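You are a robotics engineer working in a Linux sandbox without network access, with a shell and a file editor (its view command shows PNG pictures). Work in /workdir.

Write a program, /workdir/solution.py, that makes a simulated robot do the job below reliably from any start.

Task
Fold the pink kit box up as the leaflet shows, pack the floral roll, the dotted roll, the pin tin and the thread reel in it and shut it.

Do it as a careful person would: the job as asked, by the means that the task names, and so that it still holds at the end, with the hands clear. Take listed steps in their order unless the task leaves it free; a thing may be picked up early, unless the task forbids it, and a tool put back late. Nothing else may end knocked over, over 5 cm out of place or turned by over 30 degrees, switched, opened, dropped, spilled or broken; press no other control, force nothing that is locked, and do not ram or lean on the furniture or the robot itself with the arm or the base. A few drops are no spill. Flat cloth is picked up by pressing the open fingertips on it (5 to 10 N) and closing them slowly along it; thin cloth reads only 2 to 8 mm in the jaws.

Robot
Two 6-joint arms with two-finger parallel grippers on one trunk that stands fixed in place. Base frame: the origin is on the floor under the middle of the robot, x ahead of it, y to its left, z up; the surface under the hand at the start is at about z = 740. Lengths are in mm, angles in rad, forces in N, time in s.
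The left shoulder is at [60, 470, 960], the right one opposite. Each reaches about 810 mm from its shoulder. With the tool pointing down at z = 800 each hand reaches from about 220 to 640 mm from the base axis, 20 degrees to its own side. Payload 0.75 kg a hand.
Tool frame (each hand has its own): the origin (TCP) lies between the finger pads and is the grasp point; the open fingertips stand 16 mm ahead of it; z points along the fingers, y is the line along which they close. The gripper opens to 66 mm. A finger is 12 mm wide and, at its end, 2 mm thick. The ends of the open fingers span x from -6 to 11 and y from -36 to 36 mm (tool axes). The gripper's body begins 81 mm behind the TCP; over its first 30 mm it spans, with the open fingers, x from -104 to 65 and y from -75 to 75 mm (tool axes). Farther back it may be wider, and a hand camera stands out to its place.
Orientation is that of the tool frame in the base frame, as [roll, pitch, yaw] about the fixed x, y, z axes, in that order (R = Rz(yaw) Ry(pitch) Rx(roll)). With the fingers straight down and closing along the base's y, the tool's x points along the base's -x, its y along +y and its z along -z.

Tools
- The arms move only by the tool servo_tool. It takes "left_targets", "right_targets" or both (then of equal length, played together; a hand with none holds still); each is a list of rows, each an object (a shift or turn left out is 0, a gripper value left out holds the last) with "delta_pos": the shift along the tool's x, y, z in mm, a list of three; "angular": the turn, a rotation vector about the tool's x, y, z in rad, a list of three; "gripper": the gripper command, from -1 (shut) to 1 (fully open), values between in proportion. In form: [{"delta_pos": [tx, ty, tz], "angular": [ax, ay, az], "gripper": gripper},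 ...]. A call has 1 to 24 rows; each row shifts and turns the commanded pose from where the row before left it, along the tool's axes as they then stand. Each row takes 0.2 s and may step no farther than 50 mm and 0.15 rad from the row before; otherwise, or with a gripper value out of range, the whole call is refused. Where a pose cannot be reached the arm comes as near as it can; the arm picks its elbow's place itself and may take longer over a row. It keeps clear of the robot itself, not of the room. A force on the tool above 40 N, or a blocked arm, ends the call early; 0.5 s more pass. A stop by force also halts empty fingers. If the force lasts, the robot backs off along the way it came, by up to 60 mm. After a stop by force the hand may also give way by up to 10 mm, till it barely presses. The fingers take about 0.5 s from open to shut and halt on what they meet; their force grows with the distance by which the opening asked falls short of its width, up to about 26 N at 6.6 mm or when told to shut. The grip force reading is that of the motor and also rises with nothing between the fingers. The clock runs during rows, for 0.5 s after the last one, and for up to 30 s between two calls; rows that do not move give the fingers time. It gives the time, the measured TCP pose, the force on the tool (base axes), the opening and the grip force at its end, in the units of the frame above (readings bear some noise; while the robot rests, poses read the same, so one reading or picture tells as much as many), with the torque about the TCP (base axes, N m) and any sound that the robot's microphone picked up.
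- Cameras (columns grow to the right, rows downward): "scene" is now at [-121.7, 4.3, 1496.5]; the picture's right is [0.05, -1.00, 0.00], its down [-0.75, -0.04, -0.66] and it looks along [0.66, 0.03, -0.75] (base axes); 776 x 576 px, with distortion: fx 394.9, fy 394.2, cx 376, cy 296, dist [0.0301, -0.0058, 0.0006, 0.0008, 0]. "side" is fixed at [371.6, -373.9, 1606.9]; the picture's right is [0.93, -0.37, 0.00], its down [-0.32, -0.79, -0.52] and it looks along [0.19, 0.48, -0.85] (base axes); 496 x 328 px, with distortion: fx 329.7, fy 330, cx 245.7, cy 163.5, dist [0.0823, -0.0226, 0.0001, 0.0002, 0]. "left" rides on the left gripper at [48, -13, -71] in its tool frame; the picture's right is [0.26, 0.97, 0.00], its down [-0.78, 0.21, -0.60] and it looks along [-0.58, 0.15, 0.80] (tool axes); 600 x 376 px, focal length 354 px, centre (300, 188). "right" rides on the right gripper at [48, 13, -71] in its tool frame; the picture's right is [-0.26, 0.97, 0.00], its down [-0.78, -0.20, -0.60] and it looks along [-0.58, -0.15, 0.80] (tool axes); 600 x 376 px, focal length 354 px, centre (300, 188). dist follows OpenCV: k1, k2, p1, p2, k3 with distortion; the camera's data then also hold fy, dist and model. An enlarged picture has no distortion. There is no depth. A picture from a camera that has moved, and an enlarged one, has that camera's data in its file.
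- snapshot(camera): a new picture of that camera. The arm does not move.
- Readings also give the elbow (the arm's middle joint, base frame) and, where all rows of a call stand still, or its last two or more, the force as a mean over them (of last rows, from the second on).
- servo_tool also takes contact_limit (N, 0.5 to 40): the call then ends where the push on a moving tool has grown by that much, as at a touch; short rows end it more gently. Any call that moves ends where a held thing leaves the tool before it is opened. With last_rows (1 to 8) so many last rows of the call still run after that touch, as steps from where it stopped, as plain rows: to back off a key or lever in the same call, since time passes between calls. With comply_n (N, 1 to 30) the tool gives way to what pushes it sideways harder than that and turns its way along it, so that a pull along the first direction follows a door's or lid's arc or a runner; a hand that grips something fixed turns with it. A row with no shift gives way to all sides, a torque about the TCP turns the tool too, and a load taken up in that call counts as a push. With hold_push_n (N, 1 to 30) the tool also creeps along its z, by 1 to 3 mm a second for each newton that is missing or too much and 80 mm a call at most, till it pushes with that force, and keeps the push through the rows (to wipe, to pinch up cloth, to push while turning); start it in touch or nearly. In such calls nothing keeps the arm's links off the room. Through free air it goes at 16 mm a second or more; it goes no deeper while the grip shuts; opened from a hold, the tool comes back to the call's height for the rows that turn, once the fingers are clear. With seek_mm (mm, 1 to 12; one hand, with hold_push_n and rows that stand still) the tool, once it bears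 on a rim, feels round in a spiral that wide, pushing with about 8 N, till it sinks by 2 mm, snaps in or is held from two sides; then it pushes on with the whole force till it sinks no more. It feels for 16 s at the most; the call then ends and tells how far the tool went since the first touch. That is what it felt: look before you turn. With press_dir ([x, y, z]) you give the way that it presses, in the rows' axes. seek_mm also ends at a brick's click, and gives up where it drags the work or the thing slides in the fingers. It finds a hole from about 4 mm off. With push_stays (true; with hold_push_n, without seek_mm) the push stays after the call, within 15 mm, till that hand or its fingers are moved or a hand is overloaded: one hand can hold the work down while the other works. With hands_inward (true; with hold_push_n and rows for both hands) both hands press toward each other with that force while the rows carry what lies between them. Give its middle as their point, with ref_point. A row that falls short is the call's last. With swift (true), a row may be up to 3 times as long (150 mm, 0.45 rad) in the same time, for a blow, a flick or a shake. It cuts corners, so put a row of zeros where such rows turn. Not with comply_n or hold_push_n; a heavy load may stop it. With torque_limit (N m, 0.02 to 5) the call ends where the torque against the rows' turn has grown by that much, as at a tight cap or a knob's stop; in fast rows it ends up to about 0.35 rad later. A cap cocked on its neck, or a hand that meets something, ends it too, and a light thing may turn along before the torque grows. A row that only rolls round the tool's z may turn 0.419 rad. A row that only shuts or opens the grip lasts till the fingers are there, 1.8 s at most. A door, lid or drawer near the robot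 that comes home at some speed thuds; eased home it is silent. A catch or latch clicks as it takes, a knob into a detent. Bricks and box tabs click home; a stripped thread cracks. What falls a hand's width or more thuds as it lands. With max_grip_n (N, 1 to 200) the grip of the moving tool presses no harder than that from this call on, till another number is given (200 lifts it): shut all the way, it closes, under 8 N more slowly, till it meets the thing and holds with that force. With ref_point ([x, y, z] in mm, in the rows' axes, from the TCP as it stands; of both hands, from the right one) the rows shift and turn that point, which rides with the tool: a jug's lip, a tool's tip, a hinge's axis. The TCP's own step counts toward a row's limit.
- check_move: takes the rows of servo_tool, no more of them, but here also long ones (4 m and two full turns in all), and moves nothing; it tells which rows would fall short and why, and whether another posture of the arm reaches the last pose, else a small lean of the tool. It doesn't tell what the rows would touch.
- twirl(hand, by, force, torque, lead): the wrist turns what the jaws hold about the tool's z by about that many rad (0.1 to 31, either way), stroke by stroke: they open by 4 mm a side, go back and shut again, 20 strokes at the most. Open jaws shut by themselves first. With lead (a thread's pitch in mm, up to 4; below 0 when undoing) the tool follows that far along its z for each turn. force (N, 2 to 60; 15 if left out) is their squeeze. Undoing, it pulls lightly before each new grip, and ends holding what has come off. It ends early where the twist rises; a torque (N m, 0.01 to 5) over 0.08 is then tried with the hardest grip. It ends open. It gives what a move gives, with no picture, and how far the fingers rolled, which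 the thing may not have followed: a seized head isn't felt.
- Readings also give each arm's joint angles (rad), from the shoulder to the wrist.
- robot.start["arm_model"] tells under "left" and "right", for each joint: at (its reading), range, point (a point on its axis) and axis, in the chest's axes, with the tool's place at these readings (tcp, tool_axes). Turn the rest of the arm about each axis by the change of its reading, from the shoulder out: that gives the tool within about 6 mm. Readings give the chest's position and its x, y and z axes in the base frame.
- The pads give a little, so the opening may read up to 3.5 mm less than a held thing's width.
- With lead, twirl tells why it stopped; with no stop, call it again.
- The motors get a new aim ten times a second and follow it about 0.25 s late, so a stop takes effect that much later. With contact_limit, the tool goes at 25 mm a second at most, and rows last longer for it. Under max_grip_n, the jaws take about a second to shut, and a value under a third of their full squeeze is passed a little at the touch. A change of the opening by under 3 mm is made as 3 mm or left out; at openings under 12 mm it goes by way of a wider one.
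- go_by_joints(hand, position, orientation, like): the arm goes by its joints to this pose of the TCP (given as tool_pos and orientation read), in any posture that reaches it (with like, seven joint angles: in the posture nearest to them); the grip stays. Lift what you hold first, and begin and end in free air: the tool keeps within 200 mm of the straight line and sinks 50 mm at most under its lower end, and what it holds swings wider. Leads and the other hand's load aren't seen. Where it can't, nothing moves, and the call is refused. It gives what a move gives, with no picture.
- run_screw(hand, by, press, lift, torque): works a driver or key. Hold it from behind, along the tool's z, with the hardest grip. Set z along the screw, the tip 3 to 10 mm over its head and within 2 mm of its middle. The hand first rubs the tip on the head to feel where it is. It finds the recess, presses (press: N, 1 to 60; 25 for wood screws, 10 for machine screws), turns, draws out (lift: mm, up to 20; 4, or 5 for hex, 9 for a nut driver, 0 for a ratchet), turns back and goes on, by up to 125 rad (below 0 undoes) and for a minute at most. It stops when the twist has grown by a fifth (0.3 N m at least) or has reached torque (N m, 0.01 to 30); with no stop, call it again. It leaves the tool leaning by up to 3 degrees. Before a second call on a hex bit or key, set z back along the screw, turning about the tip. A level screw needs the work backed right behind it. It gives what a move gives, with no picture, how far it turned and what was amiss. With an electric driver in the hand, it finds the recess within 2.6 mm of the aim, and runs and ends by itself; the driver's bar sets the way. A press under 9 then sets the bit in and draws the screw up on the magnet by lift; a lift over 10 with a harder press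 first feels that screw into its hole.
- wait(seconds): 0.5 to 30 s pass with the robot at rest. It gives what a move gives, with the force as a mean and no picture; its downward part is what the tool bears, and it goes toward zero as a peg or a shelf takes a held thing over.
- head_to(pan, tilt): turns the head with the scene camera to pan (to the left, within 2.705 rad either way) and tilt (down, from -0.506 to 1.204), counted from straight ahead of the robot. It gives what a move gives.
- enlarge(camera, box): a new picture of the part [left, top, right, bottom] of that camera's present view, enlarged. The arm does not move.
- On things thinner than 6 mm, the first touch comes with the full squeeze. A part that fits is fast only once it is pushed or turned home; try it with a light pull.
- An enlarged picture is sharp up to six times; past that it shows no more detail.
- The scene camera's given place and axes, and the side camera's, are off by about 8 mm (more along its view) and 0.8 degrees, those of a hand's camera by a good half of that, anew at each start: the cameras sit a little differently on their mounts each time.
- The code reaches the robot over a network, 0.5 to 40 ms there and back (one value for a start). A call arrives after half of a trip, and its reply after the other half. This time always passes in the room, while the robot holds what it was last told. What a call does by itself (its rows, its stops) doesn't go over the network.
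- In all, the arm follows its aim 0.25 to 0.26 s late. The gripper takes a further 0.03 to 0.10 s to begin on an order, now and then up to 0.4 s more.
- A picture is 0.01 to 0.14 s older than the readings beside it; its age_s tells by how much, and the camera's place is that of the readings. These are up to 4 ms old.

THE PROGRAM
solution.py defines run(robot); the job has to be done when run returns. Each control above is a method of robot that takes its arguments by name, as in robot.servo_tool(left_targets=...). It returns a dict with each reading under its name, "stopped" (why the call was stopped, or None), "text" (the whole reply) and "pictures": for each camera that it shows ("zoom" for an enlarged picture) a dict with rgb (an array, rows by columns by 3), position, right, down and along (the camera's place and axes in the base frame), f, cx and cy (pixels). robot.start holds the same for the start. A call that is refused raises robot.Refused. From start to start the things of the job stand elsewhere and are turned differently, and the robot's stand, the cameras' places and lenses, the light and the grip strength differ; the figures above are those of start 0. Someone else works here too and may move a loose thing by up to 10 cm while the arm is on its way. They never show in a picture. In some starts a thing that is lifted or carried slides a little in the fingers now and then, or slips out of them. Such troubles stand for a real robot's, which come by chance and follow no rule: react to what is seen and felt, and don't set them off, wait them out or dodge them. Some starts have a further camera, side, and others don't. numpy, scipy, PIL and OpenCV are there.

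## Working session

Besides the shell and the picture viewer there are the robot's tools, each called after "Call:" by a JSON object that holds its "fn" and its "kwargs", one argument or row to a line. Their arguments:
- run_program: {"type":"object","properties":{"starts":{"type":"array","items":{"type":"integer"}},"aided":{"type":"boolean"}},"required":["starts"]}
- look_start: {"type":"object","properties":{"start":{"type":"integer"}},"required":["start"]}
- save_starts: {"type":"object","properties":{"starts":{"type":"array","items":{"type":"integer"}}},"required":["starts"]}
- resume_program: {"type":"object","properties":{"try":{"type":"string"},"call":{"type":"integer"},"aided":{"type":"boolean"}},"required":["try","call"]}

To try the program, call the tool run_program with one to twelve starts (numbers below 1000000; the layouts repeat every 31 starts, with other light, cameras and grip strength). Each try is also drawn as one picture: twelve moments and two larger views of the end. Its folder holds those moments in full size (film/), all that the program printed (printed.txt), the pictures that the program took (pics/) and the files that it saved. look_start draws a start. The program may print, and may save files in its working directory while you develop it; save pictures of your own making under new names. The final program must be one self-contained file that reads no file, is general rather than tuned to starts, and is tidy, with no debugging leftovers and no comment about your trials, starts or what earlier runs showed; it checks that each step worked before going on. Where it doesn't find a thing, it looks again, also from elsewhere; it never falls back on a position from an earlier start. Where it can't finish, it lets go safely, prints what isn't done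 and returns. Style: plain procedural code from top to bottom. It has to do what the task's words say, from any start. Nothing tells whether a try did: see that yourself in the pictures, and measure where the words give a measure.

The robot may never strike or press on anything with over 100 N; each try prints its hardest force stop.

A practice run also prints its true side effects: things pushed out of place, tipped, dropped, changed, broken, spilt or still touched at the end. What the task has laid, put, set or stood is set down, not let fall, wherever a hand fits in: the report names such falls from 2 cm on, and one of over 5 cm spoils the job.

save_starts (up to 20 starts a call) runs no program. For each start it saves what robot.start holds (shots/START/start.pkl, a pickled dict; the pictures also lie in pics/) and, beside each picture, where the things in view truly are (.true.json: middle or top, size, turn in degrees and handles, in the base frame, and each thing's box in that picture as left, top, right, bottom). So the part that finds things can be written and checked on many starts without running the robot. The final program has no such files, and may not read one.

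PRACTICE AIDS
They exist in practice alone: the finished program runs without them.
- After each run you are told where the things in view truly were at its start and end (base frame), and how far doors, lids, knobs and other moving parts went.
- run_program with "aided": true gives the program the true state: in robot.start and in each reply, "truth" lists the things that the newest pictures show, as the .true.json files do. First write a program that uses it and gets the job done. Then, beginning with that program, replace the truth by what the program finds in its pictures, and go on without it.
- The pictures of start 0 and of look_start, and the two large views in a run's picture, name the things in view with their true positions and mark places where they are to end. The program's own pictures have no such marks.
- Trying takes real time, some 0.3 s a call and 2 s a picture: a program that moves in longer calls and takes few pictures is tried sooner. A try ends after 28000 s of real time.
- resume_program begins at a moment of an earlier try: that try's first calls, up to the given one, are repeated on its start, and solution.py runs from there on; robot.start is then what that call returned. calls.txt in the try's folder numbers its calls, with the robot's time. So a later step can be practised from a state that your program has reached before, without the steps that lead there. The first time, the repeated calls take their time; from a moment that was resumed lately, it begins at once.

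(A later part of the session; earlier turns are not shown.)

```bash
cd /workdir/dev; cat k_fold.py k_move.py k_two.py
```

```text
# ---------------------------------------------------------------- folding with one hand

PRESS = 21.         # N with which the inner fingertip holds the card down
STROKE = 44.        # degrees that the hand tips in one stroke


def heading(az):
    return np.array([np.cos(rad(az)), np.sin(rad(az)), 0])


def inner_tip(side, w, t):
    return np.array([TIP_X, -side * (w / 2 + (2.5 if t > 0 else 0)), TIP_Z])


def stance(side, foot, az, t, w, press=0., pull=0., width=None):
    """The hand stands on its inner fingertip at foot. The other finger is w further out along the azimuth az and raised by tipping t."""
    R, tip = down(az - 90 * side, t, az), inner_tip(side, w, t)
    return step(foot - heading(az) * (2.5 if t > 0 else 0) - R @ tip, R, push(R, tip, -press * UP - pull * heading(az)), width)


def footing(h, side, az, t):
    """Where the inner fingertip stands."""
    p, R = pose(h)
    return p + R @ inner_tip(side, opening(h), t) + heading(az) * (2.5 if t > 0 else 0)


def easier_side(h, foot, stances):
    """Which finger should be the inner one, for a list of (az, t, w)."""
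    cost, side = min((strain(h, [stance(s, foot, *x) for x in stances]), s) for s in (1, -1))
    debug('   strain %.1f' % cost)
    return side


def stand_on(h, side, foot, az, t, w, press):
    """Bring the inner fingertip down on the card and load it; returns where it stands."""
    travel(h, *stance(side, foot + 62 * UP, az, t, w)[:2], height=835, width=w)
    go(h, *stance(side, foot + 5 * UP, az, t, w)[:2], pace=16, still=1)
    trim(h)
    play({h: [stance(side, foot + 2 * UP, az, t, w), stance(side, foot, az, t, w, 6), stance(side, foot, az, t, w, 11)]}, 1)
    foot = np.r_[foot[:2], footing(h, side, az, t)[2]]
    S.trim[h][2] = 0
    return foot


def back_off(h):
    """After a stop: let go, rise, and find the arm's command again."""
    for _ in range(3):
        try:
            jaws(h, min(66, opening(h) + 25))
            go(h, aimed(h)[0] + 75 * UP, pace=15)
            break
        except Stopped:
            pass
    align_command(h)


def edge_from_foot(length, d, a, t):
    """A panel's outer edge at the angle a, from the inner fingertip: along the jaws, and up the fingers."""
    a, t = rad(a), rad(t)
    x, z = length * np.cos(a) + 1.5 * np.sin(a) + d, length * np.sin(a) - 1.5 * np.cos(a) - 1.5
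    return x * np.cos(t) + z * np.sin(t), z * np.cos(t) - x * np.sin(t)


def ramp(a, b, pace):
    return np.linspace(a, b, int(abs(b - a) / pace) + 2)[1:]


def stroke(h, hinge, az, length, a, hold=0, STROKE=STROKE):
    """Fold a panel further up from the angle a, with one hand.

    One fingertip holds the card down inside the crease. The other finger bites on the panel's edge and lifts it as
    the hand tips. A panel that is steep enough is then pushed on by the jaws till it lies against that finger."""
    flat, steep = a < 3, a > 36
    d = min(22, 58.5 - length * np.cos(rad(a)), 14 if a < 20 else 22)
    w = edge_from_foot(length, d, a, -3)[0]
    wide = min(65.5, w + 6)
    level = -deg(np.arcsin((3.3 if a < 6 else 2) / (wide + 2.5)))
    foot = hinge - heading(az) * d
    side = easier_side(h, foot, [(az, t, wide) for t in (0, level, STROKE / 3, STROKE / 1.5, STROKE)])
    foot = stand_on(h, side, foot, az, level, wide, PRESS)
    pull = 5 if a < 12 else 3
    at = lambda t, w, width=None, pull=pull, press=PRESS: stance(side, foot, az, t, w, press, pull, width)
    play({h: [at(level, wide, pull=0), at(level, wide), at(level, w, w - 5)]}, 4, max_grip_n=7)
    show(h, 'bite a=%.0f w=%.1f' % (a, w), side, foot, az)
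    d += np.clip(opening(h) - w, -4, 3)
    angles, depth = np.arange(0, 135, .5), edge_from_foot(length, d, a, level)[1]
    tilts = ramp(level + 2, STROKE, 3.5)
    held = [angles[np.argmin(abs(edge_from_foot(length, d, angles, t)[1] - depth) + 99 * (angles > t + 75))] for t in tilts]
    spans = [edge_from_foot(length, d, x, t)[0] for x, t in zip(held, tilts)]
    if a < 12:
        w = opening(h)
        play({h: [at(level + 1, w), at(level + 2, w, w - 8)]}, 2, max_grip_n=14)
        show(h, 'squeeze', side, foot, az)
        play({h: [at(t, x) for t, x in zip(tilts[:5], spans)]})
        show(h, 'lift', side, foot, az)
        if S.r[h + '_gripper_force'] > 3:
            play({h: [at(t, x, x - 10) for t, x in zip(tilts[5:], spans[5:])]}, 1, max_grip_n=11)
    else:
        path = [at(t, x, max(12, x - 7)) for t, x in zip(tilts, spans)]
        if steep:
            path += [at(STROKE, x, max(12, x - 7)) for x in ramp(spans[-1], edge_from_foot(length, d, STROKE + 84, STROKE)[0], 3)]
        play({h: path}, 1, max_grip_n=10)
    show(h, '*stroke a=%.0f w=%.1f' % (held[-1], spans[-1]), side, foot, az)
    if hold and S.r[h + '_gripper_force'] > 3:
        call('wait', seconds=hold)
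    t = deg(np.arcsin(aimed(h)[1][:, 2] @ heading(az)))
    foot = np.r_[footing(h, side, az, t)[:2], foot[2]]
    S.trim[h] = np.zeros(3)
    path = [at(t, x, x, 0) for x in ramp(opening(h), 65.5, 6)] + [at(t, 65.5, None, 0, 8), at(t, 65.5, None, 0, 0)]
    play({h: path + [stance(side, foot + z * UP - heading(az) * x, az, t, 65.5) for x, z in ((0, 4), (4, 10), (10, 25), (14, 45), (14, 65))]})




def fold_over(h, hinge, az, length, a, goal, hold):
    """Fold a steep panel right over. The inner fingertip stands beyond its reach; the outer one leads it down."""
    d = min(length + 5, 61 - length * np.cos(rad(a)))
    def jaw_line(x):
        tip = d + 22 * np.cos(rad(max(x, 120))) + 1.5 * np.sin(rad(x)), 22 * np.sin(rad(max(x, 120))) - 1.5 * np.cos(rad(x)) - 2.5
        t = deg(np.arctan2(tip[1], tip[0])) * min(1, (x - a) / (120 - a))
        return t, max(edge_from_foot(length, d, x, t)[0] * (x < t + 90), np.hypot(*tip) * (x >= 120))
    way = [jaw_line(x) for x in ramp(a, goal, 6)]
    foot = hinge - heading(az) * d
    side = easier_side(h, foot, [(az, t, w) for t, w in [(0, 65)] + way[::3]])
    foot = stand_on(h, side, foot, az, 0, 65.5, PRESS)
    at = lambda t, w, width=None, press=PRESS: stance(side, foot, az, t, w, press, 0, width)
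    play({h: [at(0, 65.5)] + [at(t, w, w - 2) for t, w in way]}, 2, max_grip_n=200)
    show(h, '*over', side, foot, az)
    call('wait', seconds=hold)
    show(h, '*held', side, foot, az)
    back = [at(t, w, w) for t, w in way[:np.argmax([t for t, _ in way]):-2]]
    t = 25
    path = back + [at(t, x, x) for x in ramp(back[-1][3], 65.5, 9)] + [at(t, 65.5, None, 8), at(t, 65.5, None, 0)]
    S.trim[h] = np.zeros(3)
    play({h: path + [stance(side, foot + z * UP - heading(az) * x, az, t, 65.5) for x, z in ((0, 4), (2, 12), (4, 30), (4, 60))]})
def carry_box(h, sign, goal):
    """Take a raised side by its faces and slide the box to the goal (x, y, yaw)."""
    a = S.ang['right side' if sign > 0 else 'left side']
    lean = max(0, 84 - a)
    start, n = S.box.copy(), int(max(np.linalg.norm(goal[:2] - S.box[:2]) / 22, abs(goal[2] - S.box[2]) / .075)) + 2
    def grip(box, v, side, r=24, lift=0, width=None):
        az = deg(box[2]) + (0 if sign > 0 else 180)
        tip = np.r_[box[:2], 741.5 + lift + r * np.cos(rad(lean))] + rz(box[2]) @ [sign * (101.5 + r * np.sin(rad(lean))), v, 0]
        R = down(az - 90 * side, -lean, az)
        return step(tip - R @ [TIP_X, 0, TIP_Z], R, width=width)
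    boxes = [start + (goal - start) * t for t in np.arange(n + 1) / n]
    cost, v, side = min((strain(h, [grip(b, v, s) for b in boxes]) + abs(v) / 100, v, s) for v in (0, 25, 50, -25, -50) for s in (1, -1))
    debug('carry', cost, v, side)
    travel(h, *grip(start, v, side, 62)[:2], width=40)
    go(h, *grip(start, v, side)[:2], pace=14, still=1)
    trim(h)
    jaws(h, 0, 4, max_grip_n=200)
    debug('  w', opening(h))
    play({h: [grip(b, v, side) for b in boxes]}, 2)
    play({h: [grip(goal, v, side, width=45)] * 3 + [grip(goal, v, side, r) for r in (35, 55, 80)]})


def grasp_pose(place, yaw, lean, height):
    """The hand across a thing whose long axis has the azimuth yaw; the fingers lean along that axis."""
    R = down(yaw, lean, yaw)
    return np.r_[place[:2], 740 + height] - R @ [TIP_X, 0, TIP_Z], R


def shift(h, place, yaw, to, to_yaw, lean=0, height=11, rise=0):
    p, R = grasp_pose(place, yaw, lean, height)
    travel(h, p - 55 * R[:, 2], R, width=62)
    go(h, p, pace=18, still=1); trim(h)
    jaws(h, 0, 6, max_grip_n=12); w = opening(h)
    p, R = grasp_pose(to, to_yaw, lean, height + rise)
    travel(h, p + 12 * UP, R, height=830, still=1); trim(h)
    go(h, p, pace=5, still=1); debug('shift', w, opening(h))
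    jaws(h, w + 9, 3)
    go(h, p + 60 * UP, pace=15)
# ---------------------------------------------------------------- folding with two hands

TIP = np.array([TIP_X, 0, TIP_Z])
BALLS = np.array([[0, 0, 0, 16], [0, 0, -30, 28], [0, 0, -60, 38], [0, 55, -87, 27], [0, -55, -87, 27], [50, 0, -82, 22],
                  [-82, 0, -117, 36], [-40, 0, -115, 30], [0, 0, -120, 48], [0, 0, -165, 45], [0, 0, -205, 45]])


def other(h):
    return 'left' if h == 'right' else 'right'


def balls(h, p, R):
    """The hand and forearm as a set of balls."""
    e, w = chain(h, ik(h, p, R))[3:]
    return np.vstack([np.c_[p + BALLS[:, :3] @ R.T, BALLS[:, 3]], [np.r_[w + (e - w) * t, 42] for t in (.2, .4, .6)]])


def gap(h, mine, theirs):
    a, b = balls(h, *mine[:2]), balls(other(h), *theirs[:2])
    return np.min(np.linalg.norm(a[:, None, :3] - b[:, :3], axis=2) - a[:, 3:] - b[:, 3])


def pressing(at, R, force):
    return step(at - R @ TIP, R, push(R, TIP, -force * UP))


def hold_down(h, at, lean, toward, yaw=0, width=0, force=22.):
    """Press the card on the table with the fingertips, which point along the azimuth toward."""
    R = down(toward + yaw, lean, toward)
    at = at + UP * 5 * np.sin(rad(lean))
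    debug('hold strain %.1f' % strain(h, [pressing(at, R, 0)]))
    travel(h, *pressing(at + 8 * UP, R, 0)[:2], height=860, width=width, still=1)
    trim(h)
    play({h: [pressing(at + 3 * UP, R, 0)] + [pressing(at, R, f) for f in np.linspace(0, force, 5)]}, 1)


def lift_off(h, rise=90):
    p, R = aimed(h)
    play({h: [step(p, R, S.wrench[h] * k) for k in (.6, .3, 0)] + line((p, R), (p + rise * UP, R), 20)})


def finger_corners(R, back):
    """Corners of the shut fingers' cross section, so far behind their tip."""
    return np.array([[x * (5 + .34 * back), y * (2.55 + .42 * back), -back] for x in (1, -1) for y in (1, -1)]) @ R.T


def ear_path(name, R, angles):
    """The shut fingers lead an ear round its crease."""
    _, (u, v), (_, out), _ = PANELS[name]
    u, path = np.sign(u) * (101.5 + 25), []
    for a in angles:
        F, t = placed(name, angles={**S.ang, name: a})
        reach = np.max(np.vstack([finger_corners(R, 0), finger_corners(R, 20)]) @ F[:, 2])
        tip = t + F @ [u, v + out * 33, -CARD / 2 - reach]
        path.append(step(tip - R @ TIP, R, push(R, TIP, 2 * F[:, 2])))
    return path


def turn_ear(h, name, goal, hold):
    start = S.ang.get(name, 0) - 28
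    azimuth = deg(np.arctan2(*(W(*PANELS[name][1]) - shoulder(h))[1::-1]))
    options = [down(azimuth + yaw, lean, azimuth) for yaw in (0, 30, -30, 60, -60, 90, -90) for lean in (0, 10, 20, 30)]
    def cost(R):
        path = ear_path(name, R, np.linspace(start, goal, 6))
        return strain(h, path) + 3 * (1 + R[2, 2]) + max(0, 60 - min(gap(h, x, aimed(other(h))) for x in path)) / 10
    R = min(options, key=cost)
    debug(name, 'cost %.1f lean %.0f' % (cost(R), deg(np.arccos(-R[2, 2]))))
    travel(h, *ear_path(name, R, [start])[0][:2], height=850, width=0, still=1)
    trim(h)
    play({h: ear_path(name, R, ramp(start, goal, 9))}, 1)
    call('wait', seconds=hold)
    peek(name)
    path = ear_path(name, R, ramp(goal, goal * .6 - 12, 10))
    play({h: path + line(path[-1], (path[-1][0] + 60 * UP, R), 20)})


def side_grip(name, v, r, lean, flip, angle=None):
    """The jaws across a raised side, r from its crease; the fingers lean along the wall."""
    F, t = placed(name, angles={name: angle or S.ang[name]})
    s = PANELS[name][2][0]
    z = F @ [-s * np.cos(rad(lean)), np.sin(rad(lean)), 0]
    y = flip * F[:, 2]
    R = np.stack([np.cross(y, z), y, z], 1)
    return t + F @ [s * (101.5 + r), v, 0] - R @ TIP, R


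def clamp_side(h, name, v, lean, force=18., flips=(1, -1), upright=False, r=20):
    cost, flip = min((strain(h, [side_grip(name, v, r, lean, f)]), f) for f in flips)
    debug('clamp strain %.1f' % cost)
    p, R = side_grip(name, v, r, lean, flip)
    travel(h, *side_grip(name, v, 62, lean, flip), width=36)
    go(h, p, pace=14, still=1)
    trim(h)
    jaws(h, 0, 4, max_grip_n=200)
    debug('  w %.1f' % opening(h))
    play({h: [pressing(p + R @ TIP, R, f) for f in np.linspace(0, force, 4)]}, 1)
    if upright:
        inward = -D(*PANELS[name][2])
        poses = [side_grip(name, v, r, lean, flip, a) for a in ramp(S.ang[name], 94, 4)]
        play({h: [step(p, R, push(R, TIP, 3 * inward - force * UP)) for p, R in poses]}, 1)


def unclamp(h):
    p, R = aimed(h)
    play({h: [step(p, R, S.wrench[h] * k) for k in (.5, 0)] + [step(p, R, width=36)] * 3 + line((p, R), (p + 70 * UP, R), 20)})


def straddle(v, z, lean, w, finger, force=(0, 0), width=None, u=12, sway=15):
    """The right hand with its jaws along the box's length, w apart. One finger (+1 inner, -1 outer) has its tip at v, z."""
    yaw = deg(S.box[2])
    R = rotv(D(rad(lean), 0)) @ down(yaw, sway, yaw)
    tip = np.array([TIP_X, finger * w / 2, TIP_Z])
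    return step(W(u, v, z) - R @ tip, R, push(R, tip, D(0, *force)), width)


def through(points, pace):
    """Fill in a list of parameter rows; pace is the largest change per row for each parameter."""
    points = np.array(points, float)
    rows = [points[0]]
        n = int(np.max(abs(b - a)[:len(pace)] / pace)) + 1
        rows += [a + (b - a) * k / n for k in range(1, n + 1)]
    return rows


def raise_front(h):
    """The outer finger scoops the front flap up by its lifted edge, till the front wall stands."""
    way = [(-184, 2.5, 38, 0), (-165, 2.5, 38, 1), (-157, 18, 38, 1), (-142, 36, 36, 1), (-118, 44, 32, 3), (-95, 44, 28, 5), (-81, 41, 25, 5)]
    path = [straddle(v, z, lean, 65, -1, (f, 0), 66, sway=0) for v, z, lean, f in through(way, [6, 5, 5])]
    debug('scoop strain %.1f' % strain(h, path), min(gap(h, x, aimed(other(h))) for x in path))
    travel(h, *straddle(-184, 11, 38, 65, -1, sway=0)[:2], width=66, still=1)
    trim(h)
    play({h: path[:9]}, 1)
    peek('wall top')
    play({h: path[9:]}, 1)
    call('wait', seconds=6)
    peek('wall top')
    play({h: [straddle(v, z, lean, 65, -1, sway=0) for v, z, lean in through([(-80, 41, 25), (-120, 50, 30), (-175, 72, 35), (-195, 72, 35)], [9, 9, 5])]})
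    peek('wall top')


def roll_step(wall, roll, lean, radius, squeeze, drag):
    """The inner fingertip on the inner wall, with the front wall at one angle and rolled over by another; the outer finger backs the wall."""
    flat, angles = np.zeros(3), {'front wall': wall, 'wall top': min(88, max(roll / 2, roll - 15)), 'inner wall': roll - min(88, max(roll / 2, roll - 15))}
    F, t = placed('inner wall', flat, angles)
    tip, normal = (t + F @ [0, -128.4 - radius, -CARD / 2])[1:], F[1:, 2]
    F, t = placed('front wall', flat, angles)
    corner, face = (t + F @ [0, -123, -CARD / 2])[1:], F[1:, 2]
    out, up = -np.array([np.cos(rad(lean)), np.sin(rad(lean))]), np.array([-np.sin(rad(lean)), np.cos(rad(lean))])
    tip = tip + out * 2.5 * (normal @ out < 0)
    w = max((corner - tip) @ face / (out @ face), (corner - tip) @ (out - .11 * up)) if roll > 60 else 50
    force = normal * np.interp(roll, [15, 30], [50, 170]) / max(radius, 12) - [0, drag]
    return straddle(tip[0], tip[1] - TABLE, lean, min(w, 50), 1, (max(force[0], 0), force[1]), min(w, 50) - squeeze)


def roll_front(h):
    """The inner finger rolls the inner wall over and down while the outer one backs the front wall."""
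    wall, roll = S.ang['front wall'], S.ang['wall top'] + S.ang['inner wall']
    over = [(wall - 12, roll, 35, 30, 0, 0), (89, 20, 35, 30, 0, 0), (90, 45, 35, 26, 0, 0), (89, 75, 32, 14, 0, 0), (89, 108, 25, 10, 0, 0)]
    around = [(89, 108, 25, 10, 0, 0), (89, 112, 15, 32, 0, 0), (89, 135, -2, 36, 3, 0), (89, 150, -3, 37, 3, 0)]
    over, around = ([roll_step(*x) for x in through(way, [5, 8, 5, 5])] for way in (over, around))
    go(h, *over[0][:2], width=50, pace=15, still=1, max_grip_n=200)
    trim(h)
    note = lambda: (debug(' w %.1f g %.0f' % (opening(h), S.r[h + '_gripper_force']), S.r[h + '_force'], pose(h)[0] - aimed(h)[0], B(pose(h)[0] + pose(h)[1] @ TIP), heard()), peek('wall top'))
    play({h: over}, 3)
    note()
    play({h: around}, 1)
    note(); checkpoint('around')
    close_roll(h)


def close_roll(h):
    note = lambda: (debug(' w %.1f g %.0f' % (opening(h), S.r[h + '_gripper_force']), S.r[h + '_force'], pose(h)[0] - aimed(h)[0], B(pose(h)[0] + pose(h)[1] @ TIP), heard()), peek('wall top'))
    play({h: [straddle(-78.5, 10, lean, 26, -1, (2, -3)) for lean in (-5, -7)]}, 2)
    play({h: [straddle(-78.5, 10, -7, w, -1, (2, 0), w - 8) for w in (22, 18, 15, 8)]}, 2)
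    note()
    play({h: [straddle(-78.5, 10, 0, 10, -1, (2, -4))]}, 4, max_grip_n=6)
    play({h: [straddle(-78.5, 10, 0, 10, -1, width=24)]}, 3, max_grip_n=200)
    note()
    play({h: [straddle(-73, z, lean, 0, 1, width=50) for z, lean in ((12, 0), (12, 0), (25, 0), (45, 5), (70, 10))]})
    note()
```

```bash
cd /workdir/dev; cat k_lid.py k_dbg.py x_dbg2.py x_old.py vis1.py
```

```text
# ---------------------------------------------------------------- the lid

def flap_grip(grip, wall, lid, flap, r=20, width=None):
    """The jaws across the lid's flap, r from its crease."""
    u, lean, flip = grip
    F, t = placed('lid flap', angles={'back wall': wall, 'lid': lid, 'lid flap': flap})
    z, y = F @ [np.sin(rad(lean)), -np.cos(rad(lean)), 0], flip * F[:, 2]
    R = np.stack([np.cross(y, z), y, z], 1)
    return step(t + F @ [u, 264.7 + r, 0] - R @ TIP, R, width=width)


def lid_push(wall, lid, r, lean, w, force, u=0):
    """The left hand's rear fingertip on the outside of the lid, r from its crease."""
    F, t = placed('lid', angles={'back wall': wall, 'lid': lid})
    yaw = deg(S.box[2])
    R = down(yaw, lean, yaw - 90)
    tip = np.array([TIP_X, w / 2 + 2.5 * (wall + lid + lean > 180), TIP_Z])
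    return step(t + F @ [u, 121.4 + r, -CARD / 2] - R @ tip, R, push(R, tip, force * F[:, 2]), w)


def lift_lid(h):
    flap = S.ang['lid flap']
    way = through([(0, 0, flap), (10, 6, flap), (58, 12, flap)], [4, 4])
    cost, grip = min((strain(h, [flap_grip(g, *x) for x in way[::4]]) + abs(g[1]) / 20, g) for g in [(u, lean, f) for u in (-40, -20) for lean in (0, 15, 30) for f in (1, -1)])
    debug('flap strain', cost, grip, min(gap(h, flap_grip(grip, *x), aimed(other(h))) for x in way))
    travel(h, *flap_grip(grip, 0, 0, flap, 55)[:2], width=36)
    go(h, *flap_grip(grip, 0, 0, flap)[:2], pace=14, still=1)
    trim(h)
    jaws(h, 0, 4, max_grip_n=200)
    play({h: [flap_grip(grip, *x) for x in way]}, 1)
    debug(opening(h)); peek('lid')
    call('wait', seconds=4)
    play({h: [flap_grip(grip, *x) for x in through([way[-1], (29, 2, flap)], [6, 6])]})
    play({h: [flap_grip(grip, 29, 2, flap, r, 40) for r in (20, 20, 20, 35, 55, 75)]})


def front_finger(v, z, force=(0, 0), lean=58, u=-5):
    """The right hand lies low in front of the box, its shut fingers pointing at it; their upper edge ends at v, z."""
    yaw = deg(S.box[2])
    R, tip = down(yaw + 180 * S.turned, lean, yaw + 90), TIP + [0, 2.5 - 5 * S.turned, 0]
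    return step(W(u, v, z) - R @ tip, R, push(R, tip, D(0, *force)), 0)


def corner_grip(lid, r, lean=None, w=None, force=3., u=15):
    """The left hand's front fingertip on the lid, r from its crease, and its rear one behind the back wall."""
    F, t = placed('lid', np.zeros(3), {'back wall': 90, 'lid': lid})
    _, v, z = t + F @ [0, 121.4 + r, -CARD / 2] - TABLE * UP
    if lean is None:
        lean, w = deg(np.arctan2(z - 36, 78 - v)), np.hypot(z - 36, 78 - v)
    yaw = deg(S.box[2])
    R, tip = down(yaw, lean, yaw - 90), TIP - [0, w / 2 + 1, 0]
    return step(W(u, v, z) - R @ tip, R, push(R, tip, force * D(*F[:, 2])), w)
import pickle
np.set_printoptions(precision=1,suppress=True,linewidth=180)
def debug(*a): print(*a)
def checkpoint(name):
    d={k:v for k,v in vars(S).items() if k not in('robot','r')}
    pickle.dump(d,open(f'ck_{name}.pkl','wb')); print('checkpoint',name,'call',S.calls)
def restore(robot):
    import base64,zlib
    vars(S).update(pickle.loads(zlib.decompress(base64.b64decode(BLOB)))); S.robot=robot; S.r=robot.start
def tdict(r): return {t['name'].replace('pink kit box ',''):t for t in r.get('truth') or []}
def truth(r):
    T=tdict(r); b=T.get('pink kit box')
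    return (f"box {b['centre']} {b['yaw']} t{b['tilt']} " if b else '')+' '.join(f"{k.replace('left ','L').replace('right ','R')}={t['now']:.0f}" for k,t in T.items() if abs(t.get('now',0))>0.9)
def listen(r):
    x=[k for k in r if 'sound' in k or 'heard' in k]
    l=[x for x in r['text'].split('\n') if re.search('click|sound|heard|thud|microphone',x)]
    if x or l: print('  SOUND',[(k,r[k]) for k in x],l)
def show(h, tag, side, foot, az):
    p, R = pose(h); out = heading(az); t = deg(np.arcsin(R[:, 2] @ out)); I = footing(h, side, az, t) - foot; f = -np.array(S.r[h + '_force'])
    print('   %s | t%.1f w%.1f g%.0f l%.0f z%.0f I(%.1f %.1f)' % (tag, t, opening(h), S.r[h + '_gripper_force'], -f @ out, -f[2], I @ out, I[2]), truth(zoom(foot + 20 * UP, 70)).split(' t')[-1][2:] if tag[0] == '*' and getattr(S,'peek',0) else '')
def look(at=(0,0,20),half=130):
    r=zoom(W(*at),half); T=tdict(r)
    if 'pink kit box' not in T: r=zoom(W(0,0,20),130); S.ang.update({k:t['now'] for k,t in T.items() if 'now' in t})
    S.box=true_box(r)+S.dbox; S.ang.update({k:t['now'] for k,t in tdict(r).items() if 'now' in t})
def state(): return 'box %.0f %.0f %.1f '%(*(S.box-S.dbox)[:2],deg(S.box[2]))+' '.join(f"{k.replace('left ','L').replace('right ','R')}={a:.0f}" for k,a in S.ang.items() if abs(a)>.9)
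def drag(h,at,goal):
    b=S.box.copy(); p=W(*at,3); n=int(max(np.linalg.norm(goal[:2]-b[:2])/15,abs(goal[2]-b[2])/.08))+1
    R=down(deg(b[2])); tip=np.array([TIP_X,0,TIP_Z]); travel(h,p-R@tip+5*UP,R,width=66); trim(h)
    path=[step(p-R@tip,R,push(R,tip,-F*UP)) for F in (0,5,10)]
    for t in np.arange(1,n+1)/n:
        x=b+(goal-b)*t; R=down(deg(x[2])); P=np.r_[x[:2],740]+rz(x[2])@[*at,3]; path.append(step(P-R@tip,R,push(R,tip,-10*UP+4.5*unit(np.r_[(goal-b)[:2],0]))))
    play({h:path},2); play({h:[step(P-R@tip,R),step(P-R@tip+10*UP,R),step(P-R@tip+50*UP,R)]}); S.box=goal.copy()
def fold(name,H,n,L,goal,tol=2.5,d=11,tries=6):
    h='left'
    for k in range(tries):
        a=S.ang.get(name,0)
        if a>goal-tol: return
        print(name,'from',a)
        try: ratchet(h,W(*H,3),deg(S.box[2]+np.arctan2(n[1],n[0])),L,a,goal,S.spring,d)
        except Stopped: back_off(h)
        look((H[0]*.6,H[1]*.7,20),140); print('  ->',state())
        if a>60 and S.ang[name]>60: S.spring+=goal-S.ang[name]
def fold(name,H,n,L,goal,tries=9,h='left'):
    for k in range(tries):
        a=S.ang.get(name,0)
        if a>goal: return
        print(name,'from',a)
        try: stroke(h,W(*H,3),deg(S.box[2]+np.arctan2(n[1],n[0])),L,a,hold=10 if a>36 else 5)
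        except Stopped: back_off(h)
        look((H[0]*.6,H[1]*.7,20),140); print('  ->',state())
def peek(name):
    u,v=PANELS[name][1]; r=zoom(on(name,u,v),90); T=tdict(r); print('    peek',' '.join(f"{k.replace('left ','L').replace('right ','R')}={t['now']:.0f}" for k,t in sorted(T.items()) if abs(t.get('now',0))>.9 and 'back ear' not in k), T.get('pink kit box',{}).get('centre'))
def lookall():
    for at in ((0,-100,20),(0,200,20),(0,20,20)): look(at,110)
    print(state())
def park(): travel('right',[330,-220,900],down(0)); travel('left',[330,330,900],down(0))
def raw(h,d=(0,0,0),w=(0,0,0),n=1,still=2,g=None,**o):
    R=pose(h)[1]; row={'delta_pos':(R.T@np.array(d,float)/n).tolist(),'angular':(R.T@np.array(w,float)/n).tolist()}
    if g is not None: row['gripper']=g/33-1
    r=call('servo_tool',**{h+'_targets':[row]*n+[{'delta_pos':[0,0,0]}]*still},**o)
    print(' raw',B(pose(h)[0]+pose(h)[1]@TIP),'F',np.array(r[h+'_force']),'w',opening(h),r['stopped'] or '',[x for x in r['text'].split('\n') if 'click' in x or 'sound' in x])
def heard(): return [x for x in S.r['text'].split('\n') if 'click' in x or 'sound' in x or 'heard' in x]
TOP=743.
def reading(h,r): return np.array(r[h+'_tool_pos'],float),Rot.from_euler('xyz',r[h+'_orientation']).as_matrix()
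def cam_true(h,r,c,off,mount):
    p,R=reading(h,r); q=joints(h,r); p1,R1=fk(h,q+off)
    return p1+R1@(R.T@(c['position']-p)+mount[:3]),R1@rotv(mount[3:])@R.T@orth(camR(c))
def in_box(p,R,box):
    B=rz(box[2]); return B.T@(p-[box[0],box[1],TOP]),B.T@R
def view_fit(c,p,R):
    o=coarse(c,p,R)
    if o is None or o[2]<0.8: return None
    f=fine(c,o[0],o[1])
    if f is None: return None
    p,R,sg,(idx,q,n),r=f
    def res(x): return np.sum((proj(c,p+x[:3],rotv(x[3:])@R,SP[idx])-q)*n,1)
    r=res(np.zeros(6)); J=np.stack([(res(np.eye(6)[i]*e)-r)/e for i,e in enumerate([.01]*3+[1e-5]*3)],1)
    w=1/(1+(r/.7)**2); C=np.linalg.inv(J.T@(J*w[:,None])+np.eye(6)*1e-6)+np.diag([.3**2]*3+[.001**2]*3)
    return p,R,np.linalg.cholesky(np.linalg.inv(C)).T
def solve_cal():
    def unpack(x): return {'left':(x[0:6],x[6:12]),'right':(x[12:18],x[18:24])},x[24:27]
    sig=np.r_[([.02]*6+[4]*3+[.008]*3)*2,50,50,.2]; x0=np.r_[np.zeros(24),S.box]
    def res(y):
        x=x0+y*sig; a,box=unpack(x); out=[y]
        for h,r,c,(p,R,L) in S.views:
            p1,R1=in_box(*cam_true(h,r,c,*a[h]),box); out.append(L@np.r_[p1-p,logv(R1@R.T)])
        return np.concatenate(out)
    s=least_squares(res,np.zeros(27),loss='soft_l1',f_scale=2); a,S.box=unpack(x0+s.x*sig)
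    for h in HANDS: S.offset[h],S.mount[h]=a[h]
    return np.linalg.norm(s.fun[27:].reshape(-1,6),axis=1)
def calibrate(h,n=7):
    rng=np.random.default_rng(3); s=SIGN[h]
    for yaw in np.linspace(-110,70,n)*s:
        for k in range(2000):
            R=down(yaw+rng.uniform(-15,15),rng.uniform(0,40),rng.uniform(0,360))
            tgt=np.r_[S.box[:2],TOP]+rz(S.box[2])@[rng.uniform(-60,60),rng.uniform(-80,150),0]
            al=R@np.array([-0.45,0.15*s,0.88]); p=tgt-al*rng.uniform(200,280+k/10)-R@np.array([48,-13*s,-71])
            if p[2]>830 and 300<p[0]<540 and p[1]*s>-120 and al[2]<-.6 and strain(h,[(p,R)])<10 and (p-130*R[:,2])[0]>290: break
        else: continue
        travel(h,p,R,still=3); r=S.r; c=call('snapshot',camera=h)['pictures'][h]
        f=view_fit(c,*in_box(*cam_true(h,r,c,S.offset[h],S.mount[h]),S.box))
        if f: S.views.append((h,{k:v for k,v in r.items() if k!='pictures'},{k:v for k,v in c.items() if k!='rgb'},f))
def B(X): return rz(S.box[2]).T@(X-np.r_[S.box[:2],740.])
def zoom(X,half=60):
    c=S.scene; Y=(X-c['position'])@camR(c); u=Y[0]/Y[2]*c['f']+c['cx']; v=Y[1]/Y[2]*c['f']+c['cy']; a=half/Y[2]*c['f']
    return call('enlarge',camera='scene',box=[int(max(0,u-a*1.35)),int(max(0,v-a)),int(u+a*1.35),int(v+a)])
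PIV={'left side':(-101.5,0),'right side':(101.5,0),'front wall':(0,-76.5),'back wall':(0,76.5)}
def true_box(r):
    T=tdict(r); b=T['pink kit box']; c=np.array(b['centre'][:2]); A=[(0,0)]; P=[c]
    for k,v in PIV.items():
        if k in T: A.append(v); P.append(T[k]['pivot'][:2])
    if abs(T.get('back wall',{}).get('now',9))<1 and 'lid' in T: A.append((0,121.4)); P.append(T['lid']['pivot'][:2])
    A=np.array(A,float); P=np.array(P,float)
    s=least_squares(lambda x:np.r_[(A@rz(x[2])[:2,:2].T+x[:2]-P).ravel(),(x[2]-rad(b['yaw']))*57],np.r_[c,rad(b['yaw'])])
    return s.x
def relook(tag='',half=200,at=(0,50,20)):
    r=zoom(W(*at),half); S.box=true_box(r)+S.dbox; print(tag,truth(r))
    S.ang.update({k:t['now'] for k,t in tdict(r).items() if 'now' in t}); return r
HALF=[(0,301.5),(81,301.5),(92,266),(98.7,266),(98.7,258.5),(135,245),(135,169),(120,144.5),(105,131),(98.7,130),(98.7,122.5),(102.3,122.5),(102.3,75),(105.7,75),(105.7,126),(135.7,126),(145.6,106.5),(145.6,74.6),(147.2,74.6),(147.2,-74.6),(145.6,-74.6),(145.6,-112.5),(135.7,-132.5),(105.7,-132.5),(105.7,-75),(103,-75),(103,-123),(99.5,-123),(97,-172.3),(75,-172.3),(73,-175),(40,-175),(38,-172.3),(0,-172.3)]
OUT=np.array(HALF[1:-1]+[(-u,v) for u,v in HALF[1:-1][::-1]],float)
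SLOTS=[np.array([(s*38,-67.5),(s*75,-67.5),(s*75,-72),(s*38,-72)],float)[::-s] for s in (1,-1)]
def sdf():
    S=2; im=np.zeros((800*S,600*S),'uint8')
    f=lambda P:np.round((P+[300,330])*S*16).astype('i4')
    cv2.fillPoly(im,[f(OUT)],1,shift=4)
    for s in SLOTS: cv2.fillPoly(im,[f(s)],0,shift=4)
    return (ndi.distance_transform_edt(1-im)-ndi.distance_transform_edt(im))/S
SDF=sdf()
def sd(P): return ndi.map_coordinates(SDF,[(P[:,1]+330)*2,(P[:,0]+300)*2],order=1,mode='nearest')
def classes(rgb):
    f=cv2.GaussianBlur(rgb.astype('f4'),(0,0),1.0)+1
    rg=np.log(f[...,0]/f[...,1]); bg=np.log(f[...,2]/f[...,1]); br=f[...,1]
    pink=(rg>0.28)&(bg>-0.35)&(f[...,0]>70)
    table=(rg<0.14)&(br>55)
    return pink,table
def camR(c): return np.stack([c['right'],c['down'],c['along']],1)
def orth(R):
    u,_,v=np.linalg.svd(R); return u@v
def rays(c,px): return np.c_[(px[:,0]-c['cx'])/c['f'],(px[:,1]-c['cy'])/c.get('fy',c['f']),np.ones(len(px))]
def coarse(c,p,R):
    # p,R camera pose in box frame (z=0 top face)
    pink,table=classes(c['rgb'])
    n,lab,st,_=cv2.connectedComponentsWithStats(pink.astype('uint8'))
    pink=np.isin(lab,[i for i in range(1,n) if st[i,4]>max(5000,0.3*st[1:,4].max())])
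    edge=pink&~ndi.binary_erosion(pink,border_value=1)&ndi.binary_dilation(table,iterations=4)
    y,x=np.nonzero(edge); px=np.c_[x,y][::2]+0.0
    if len(px)<60: return None
    d=rays(c,px)
    def res(x):
        Rr=Rot.from_rotvec(x[3:]).as_matrix()@R; pp=p+x[:3]
        D=d@Rr.T; P=pp[:2]-D[:,:2]*(pp[2]/D[:,2:]); return sd(P)
    x=np.zeros(6); W=np.diag(1/np.array([12,12,12,.06,.06,.06])**2)
    for sc in [20]*4+[10]*4+[5]*4+[2]*6:
        r=res(x); J=np.stack([(res(x+np.eye(6)[i]*e)-res(x-np.eye(6)[i]*e))/(2*e) for i,e in enumerate([.5]*3+[.002]*3)],1)
        w=1/(1+(r/sc)**2)/sc**2*0.1
        x-=np.linalg.solve(J.T@(J*w[:,None])+W,J.T@(w*r)+W@x)
    return p+x[:3],Rot.from_rotvec(x[3:]).as_matrix()@R,np.mean(abs(res(x))<2)
def samples(step=3):
    P=[];N=[];I=[];k=0
    for poly in [OUT]+SLOTS:
        for a,b in zip(poly,np.roll(poly,-1,0)):
            L=np.linalg.norm(b-a); t=(b-a)/L; k+=1
            if L<6: continue
            for s in np.linspace(2,L-2,max(1,int(L/step))):
                P.append(a+t*s);N.append([-t[1],t[0]]);I.append(k-1)
    P=np.array(P);N=np.array(N)
    N*=np.sign(sd(P+N)-sd(P-N))[:,None]
    return np.c_[P,0*P[:,0]],np.c_[N,0*P[:,0]],np.array(I)
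SP,SN,SI=samples()
def proj(c,p,R,X):
    Y=(X-p)@R; return np.c_[Y[:,0]/Y[:,2]*c['f']+c['cx'],Y[:,1]/Y[:,2]*c.get('fy',c['f'])+c['cy']]
def measure(c,p,R,rng=4):
    f=c['rgb'].astype('f4'); red=cv2.GaussianBlur(f[...,0]-f[...,1],(0,0),0.8); g=cv2.GaussianBlur(f[...,1],(0,0),0.8)
    pink,table=classes(c['rgb']); dark=ndi.binary_opening(~pink&~table&(g<55),iterations=3); dark=ndi.binary_dilation(dark,iterations=4)
    u=proj(c,p,R,SP); T=np.c_[-SN[:,1],SN[:,0],0*SN[:,0]]; t=proj(c,p,R,SP+T)-u; n=np.c_[-t[:,1],t[:,0]]; n/=np.linalg.norm(n,axis=1)[:,None]
    n*=np.sign(np.sum(n*(proj(c,p,R,SP+SN)-u),1))[:,None]
    H,W=g.shape; ok=(u[:,0]>6)&(u[:,0]<W-7)&(u[:,1]>6)&(u[:,1]<H-7)&((SP-p)@R[:,2]>20)
    idx=np.nonzero(ok)[0]; idx=idx[~dark[u[idx,1].astype(int),u[idx,0].astype(int)]]
    s=np.arange(-rng-1,rng+1.1,.5); Q=u[idx,None]+n[idx,None]*s[None,:,None]
    v=ndi.map_coordinates(red,[Q[...,1],Q[...,0]],order=1,mode='nearest'); dv=v[:,:-2]-v[:,2:]
    k=np.clip(np.argmax(dv,1),1,dv.shape[1]-2); a=np.arange(len(k)); m=dv[a,k]
    off=s[k+1]+0.5*np.clip(0.5*(dv[a,k-1]-dv[a,k+1])/(dv[a,k-1]-2*m+dv[a,k+1]-1e-6),-1,1)
    good=(m>4)&(abs(off)<rng-.6)
    idx=idx[good]; return idx,u[idx]+n[idx]*off[good,None],n[idx]
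def fine(c,p,R):
    for it in range(3):
        idx,q,n=measure(c,p,R,5 if it==0 else 3)
        if len(idx)<20: return None
        for k in range(3):
            def res(x): return np.sum((proj(c,p+x[:3],Rot.from_rotvec(x[3:]).as_matrix()@R,SP[idx])-q)*n,1)
            r=res(np.zeros(6)); J=np.stack([(res(np.eye(6)[i]*e)-r)/e for i,e in enumerate([.01]*3+[1e-5]*3)],1)
            w=1/(1+(r/.7)**2); Hs=J.T@(J*w[:,None])+np.diag([1e-2]*3+[300]*3)
            x=-np.linalg.solve(Hs,J.T@(w*r)); p=p+x[:3]; R=Rot.from_rotvec(x[3:]).as_matrix()@R
    return p,R,np.sqrt(np.diag(np.linalg.inv(Hs))),(idx,q,n),r
def draw(c,p,R):
    im=c['rgb'][...,::-1].copy()
    for u in proj(c,p,R,SP[(SP-p)@R[:,2]>20]):
        if abs(u).max()<3000: cv2.circle(im,tuple(np.round(u*16).astype(int)),12,(0,255,0),-1,shift=4)
    return im
```

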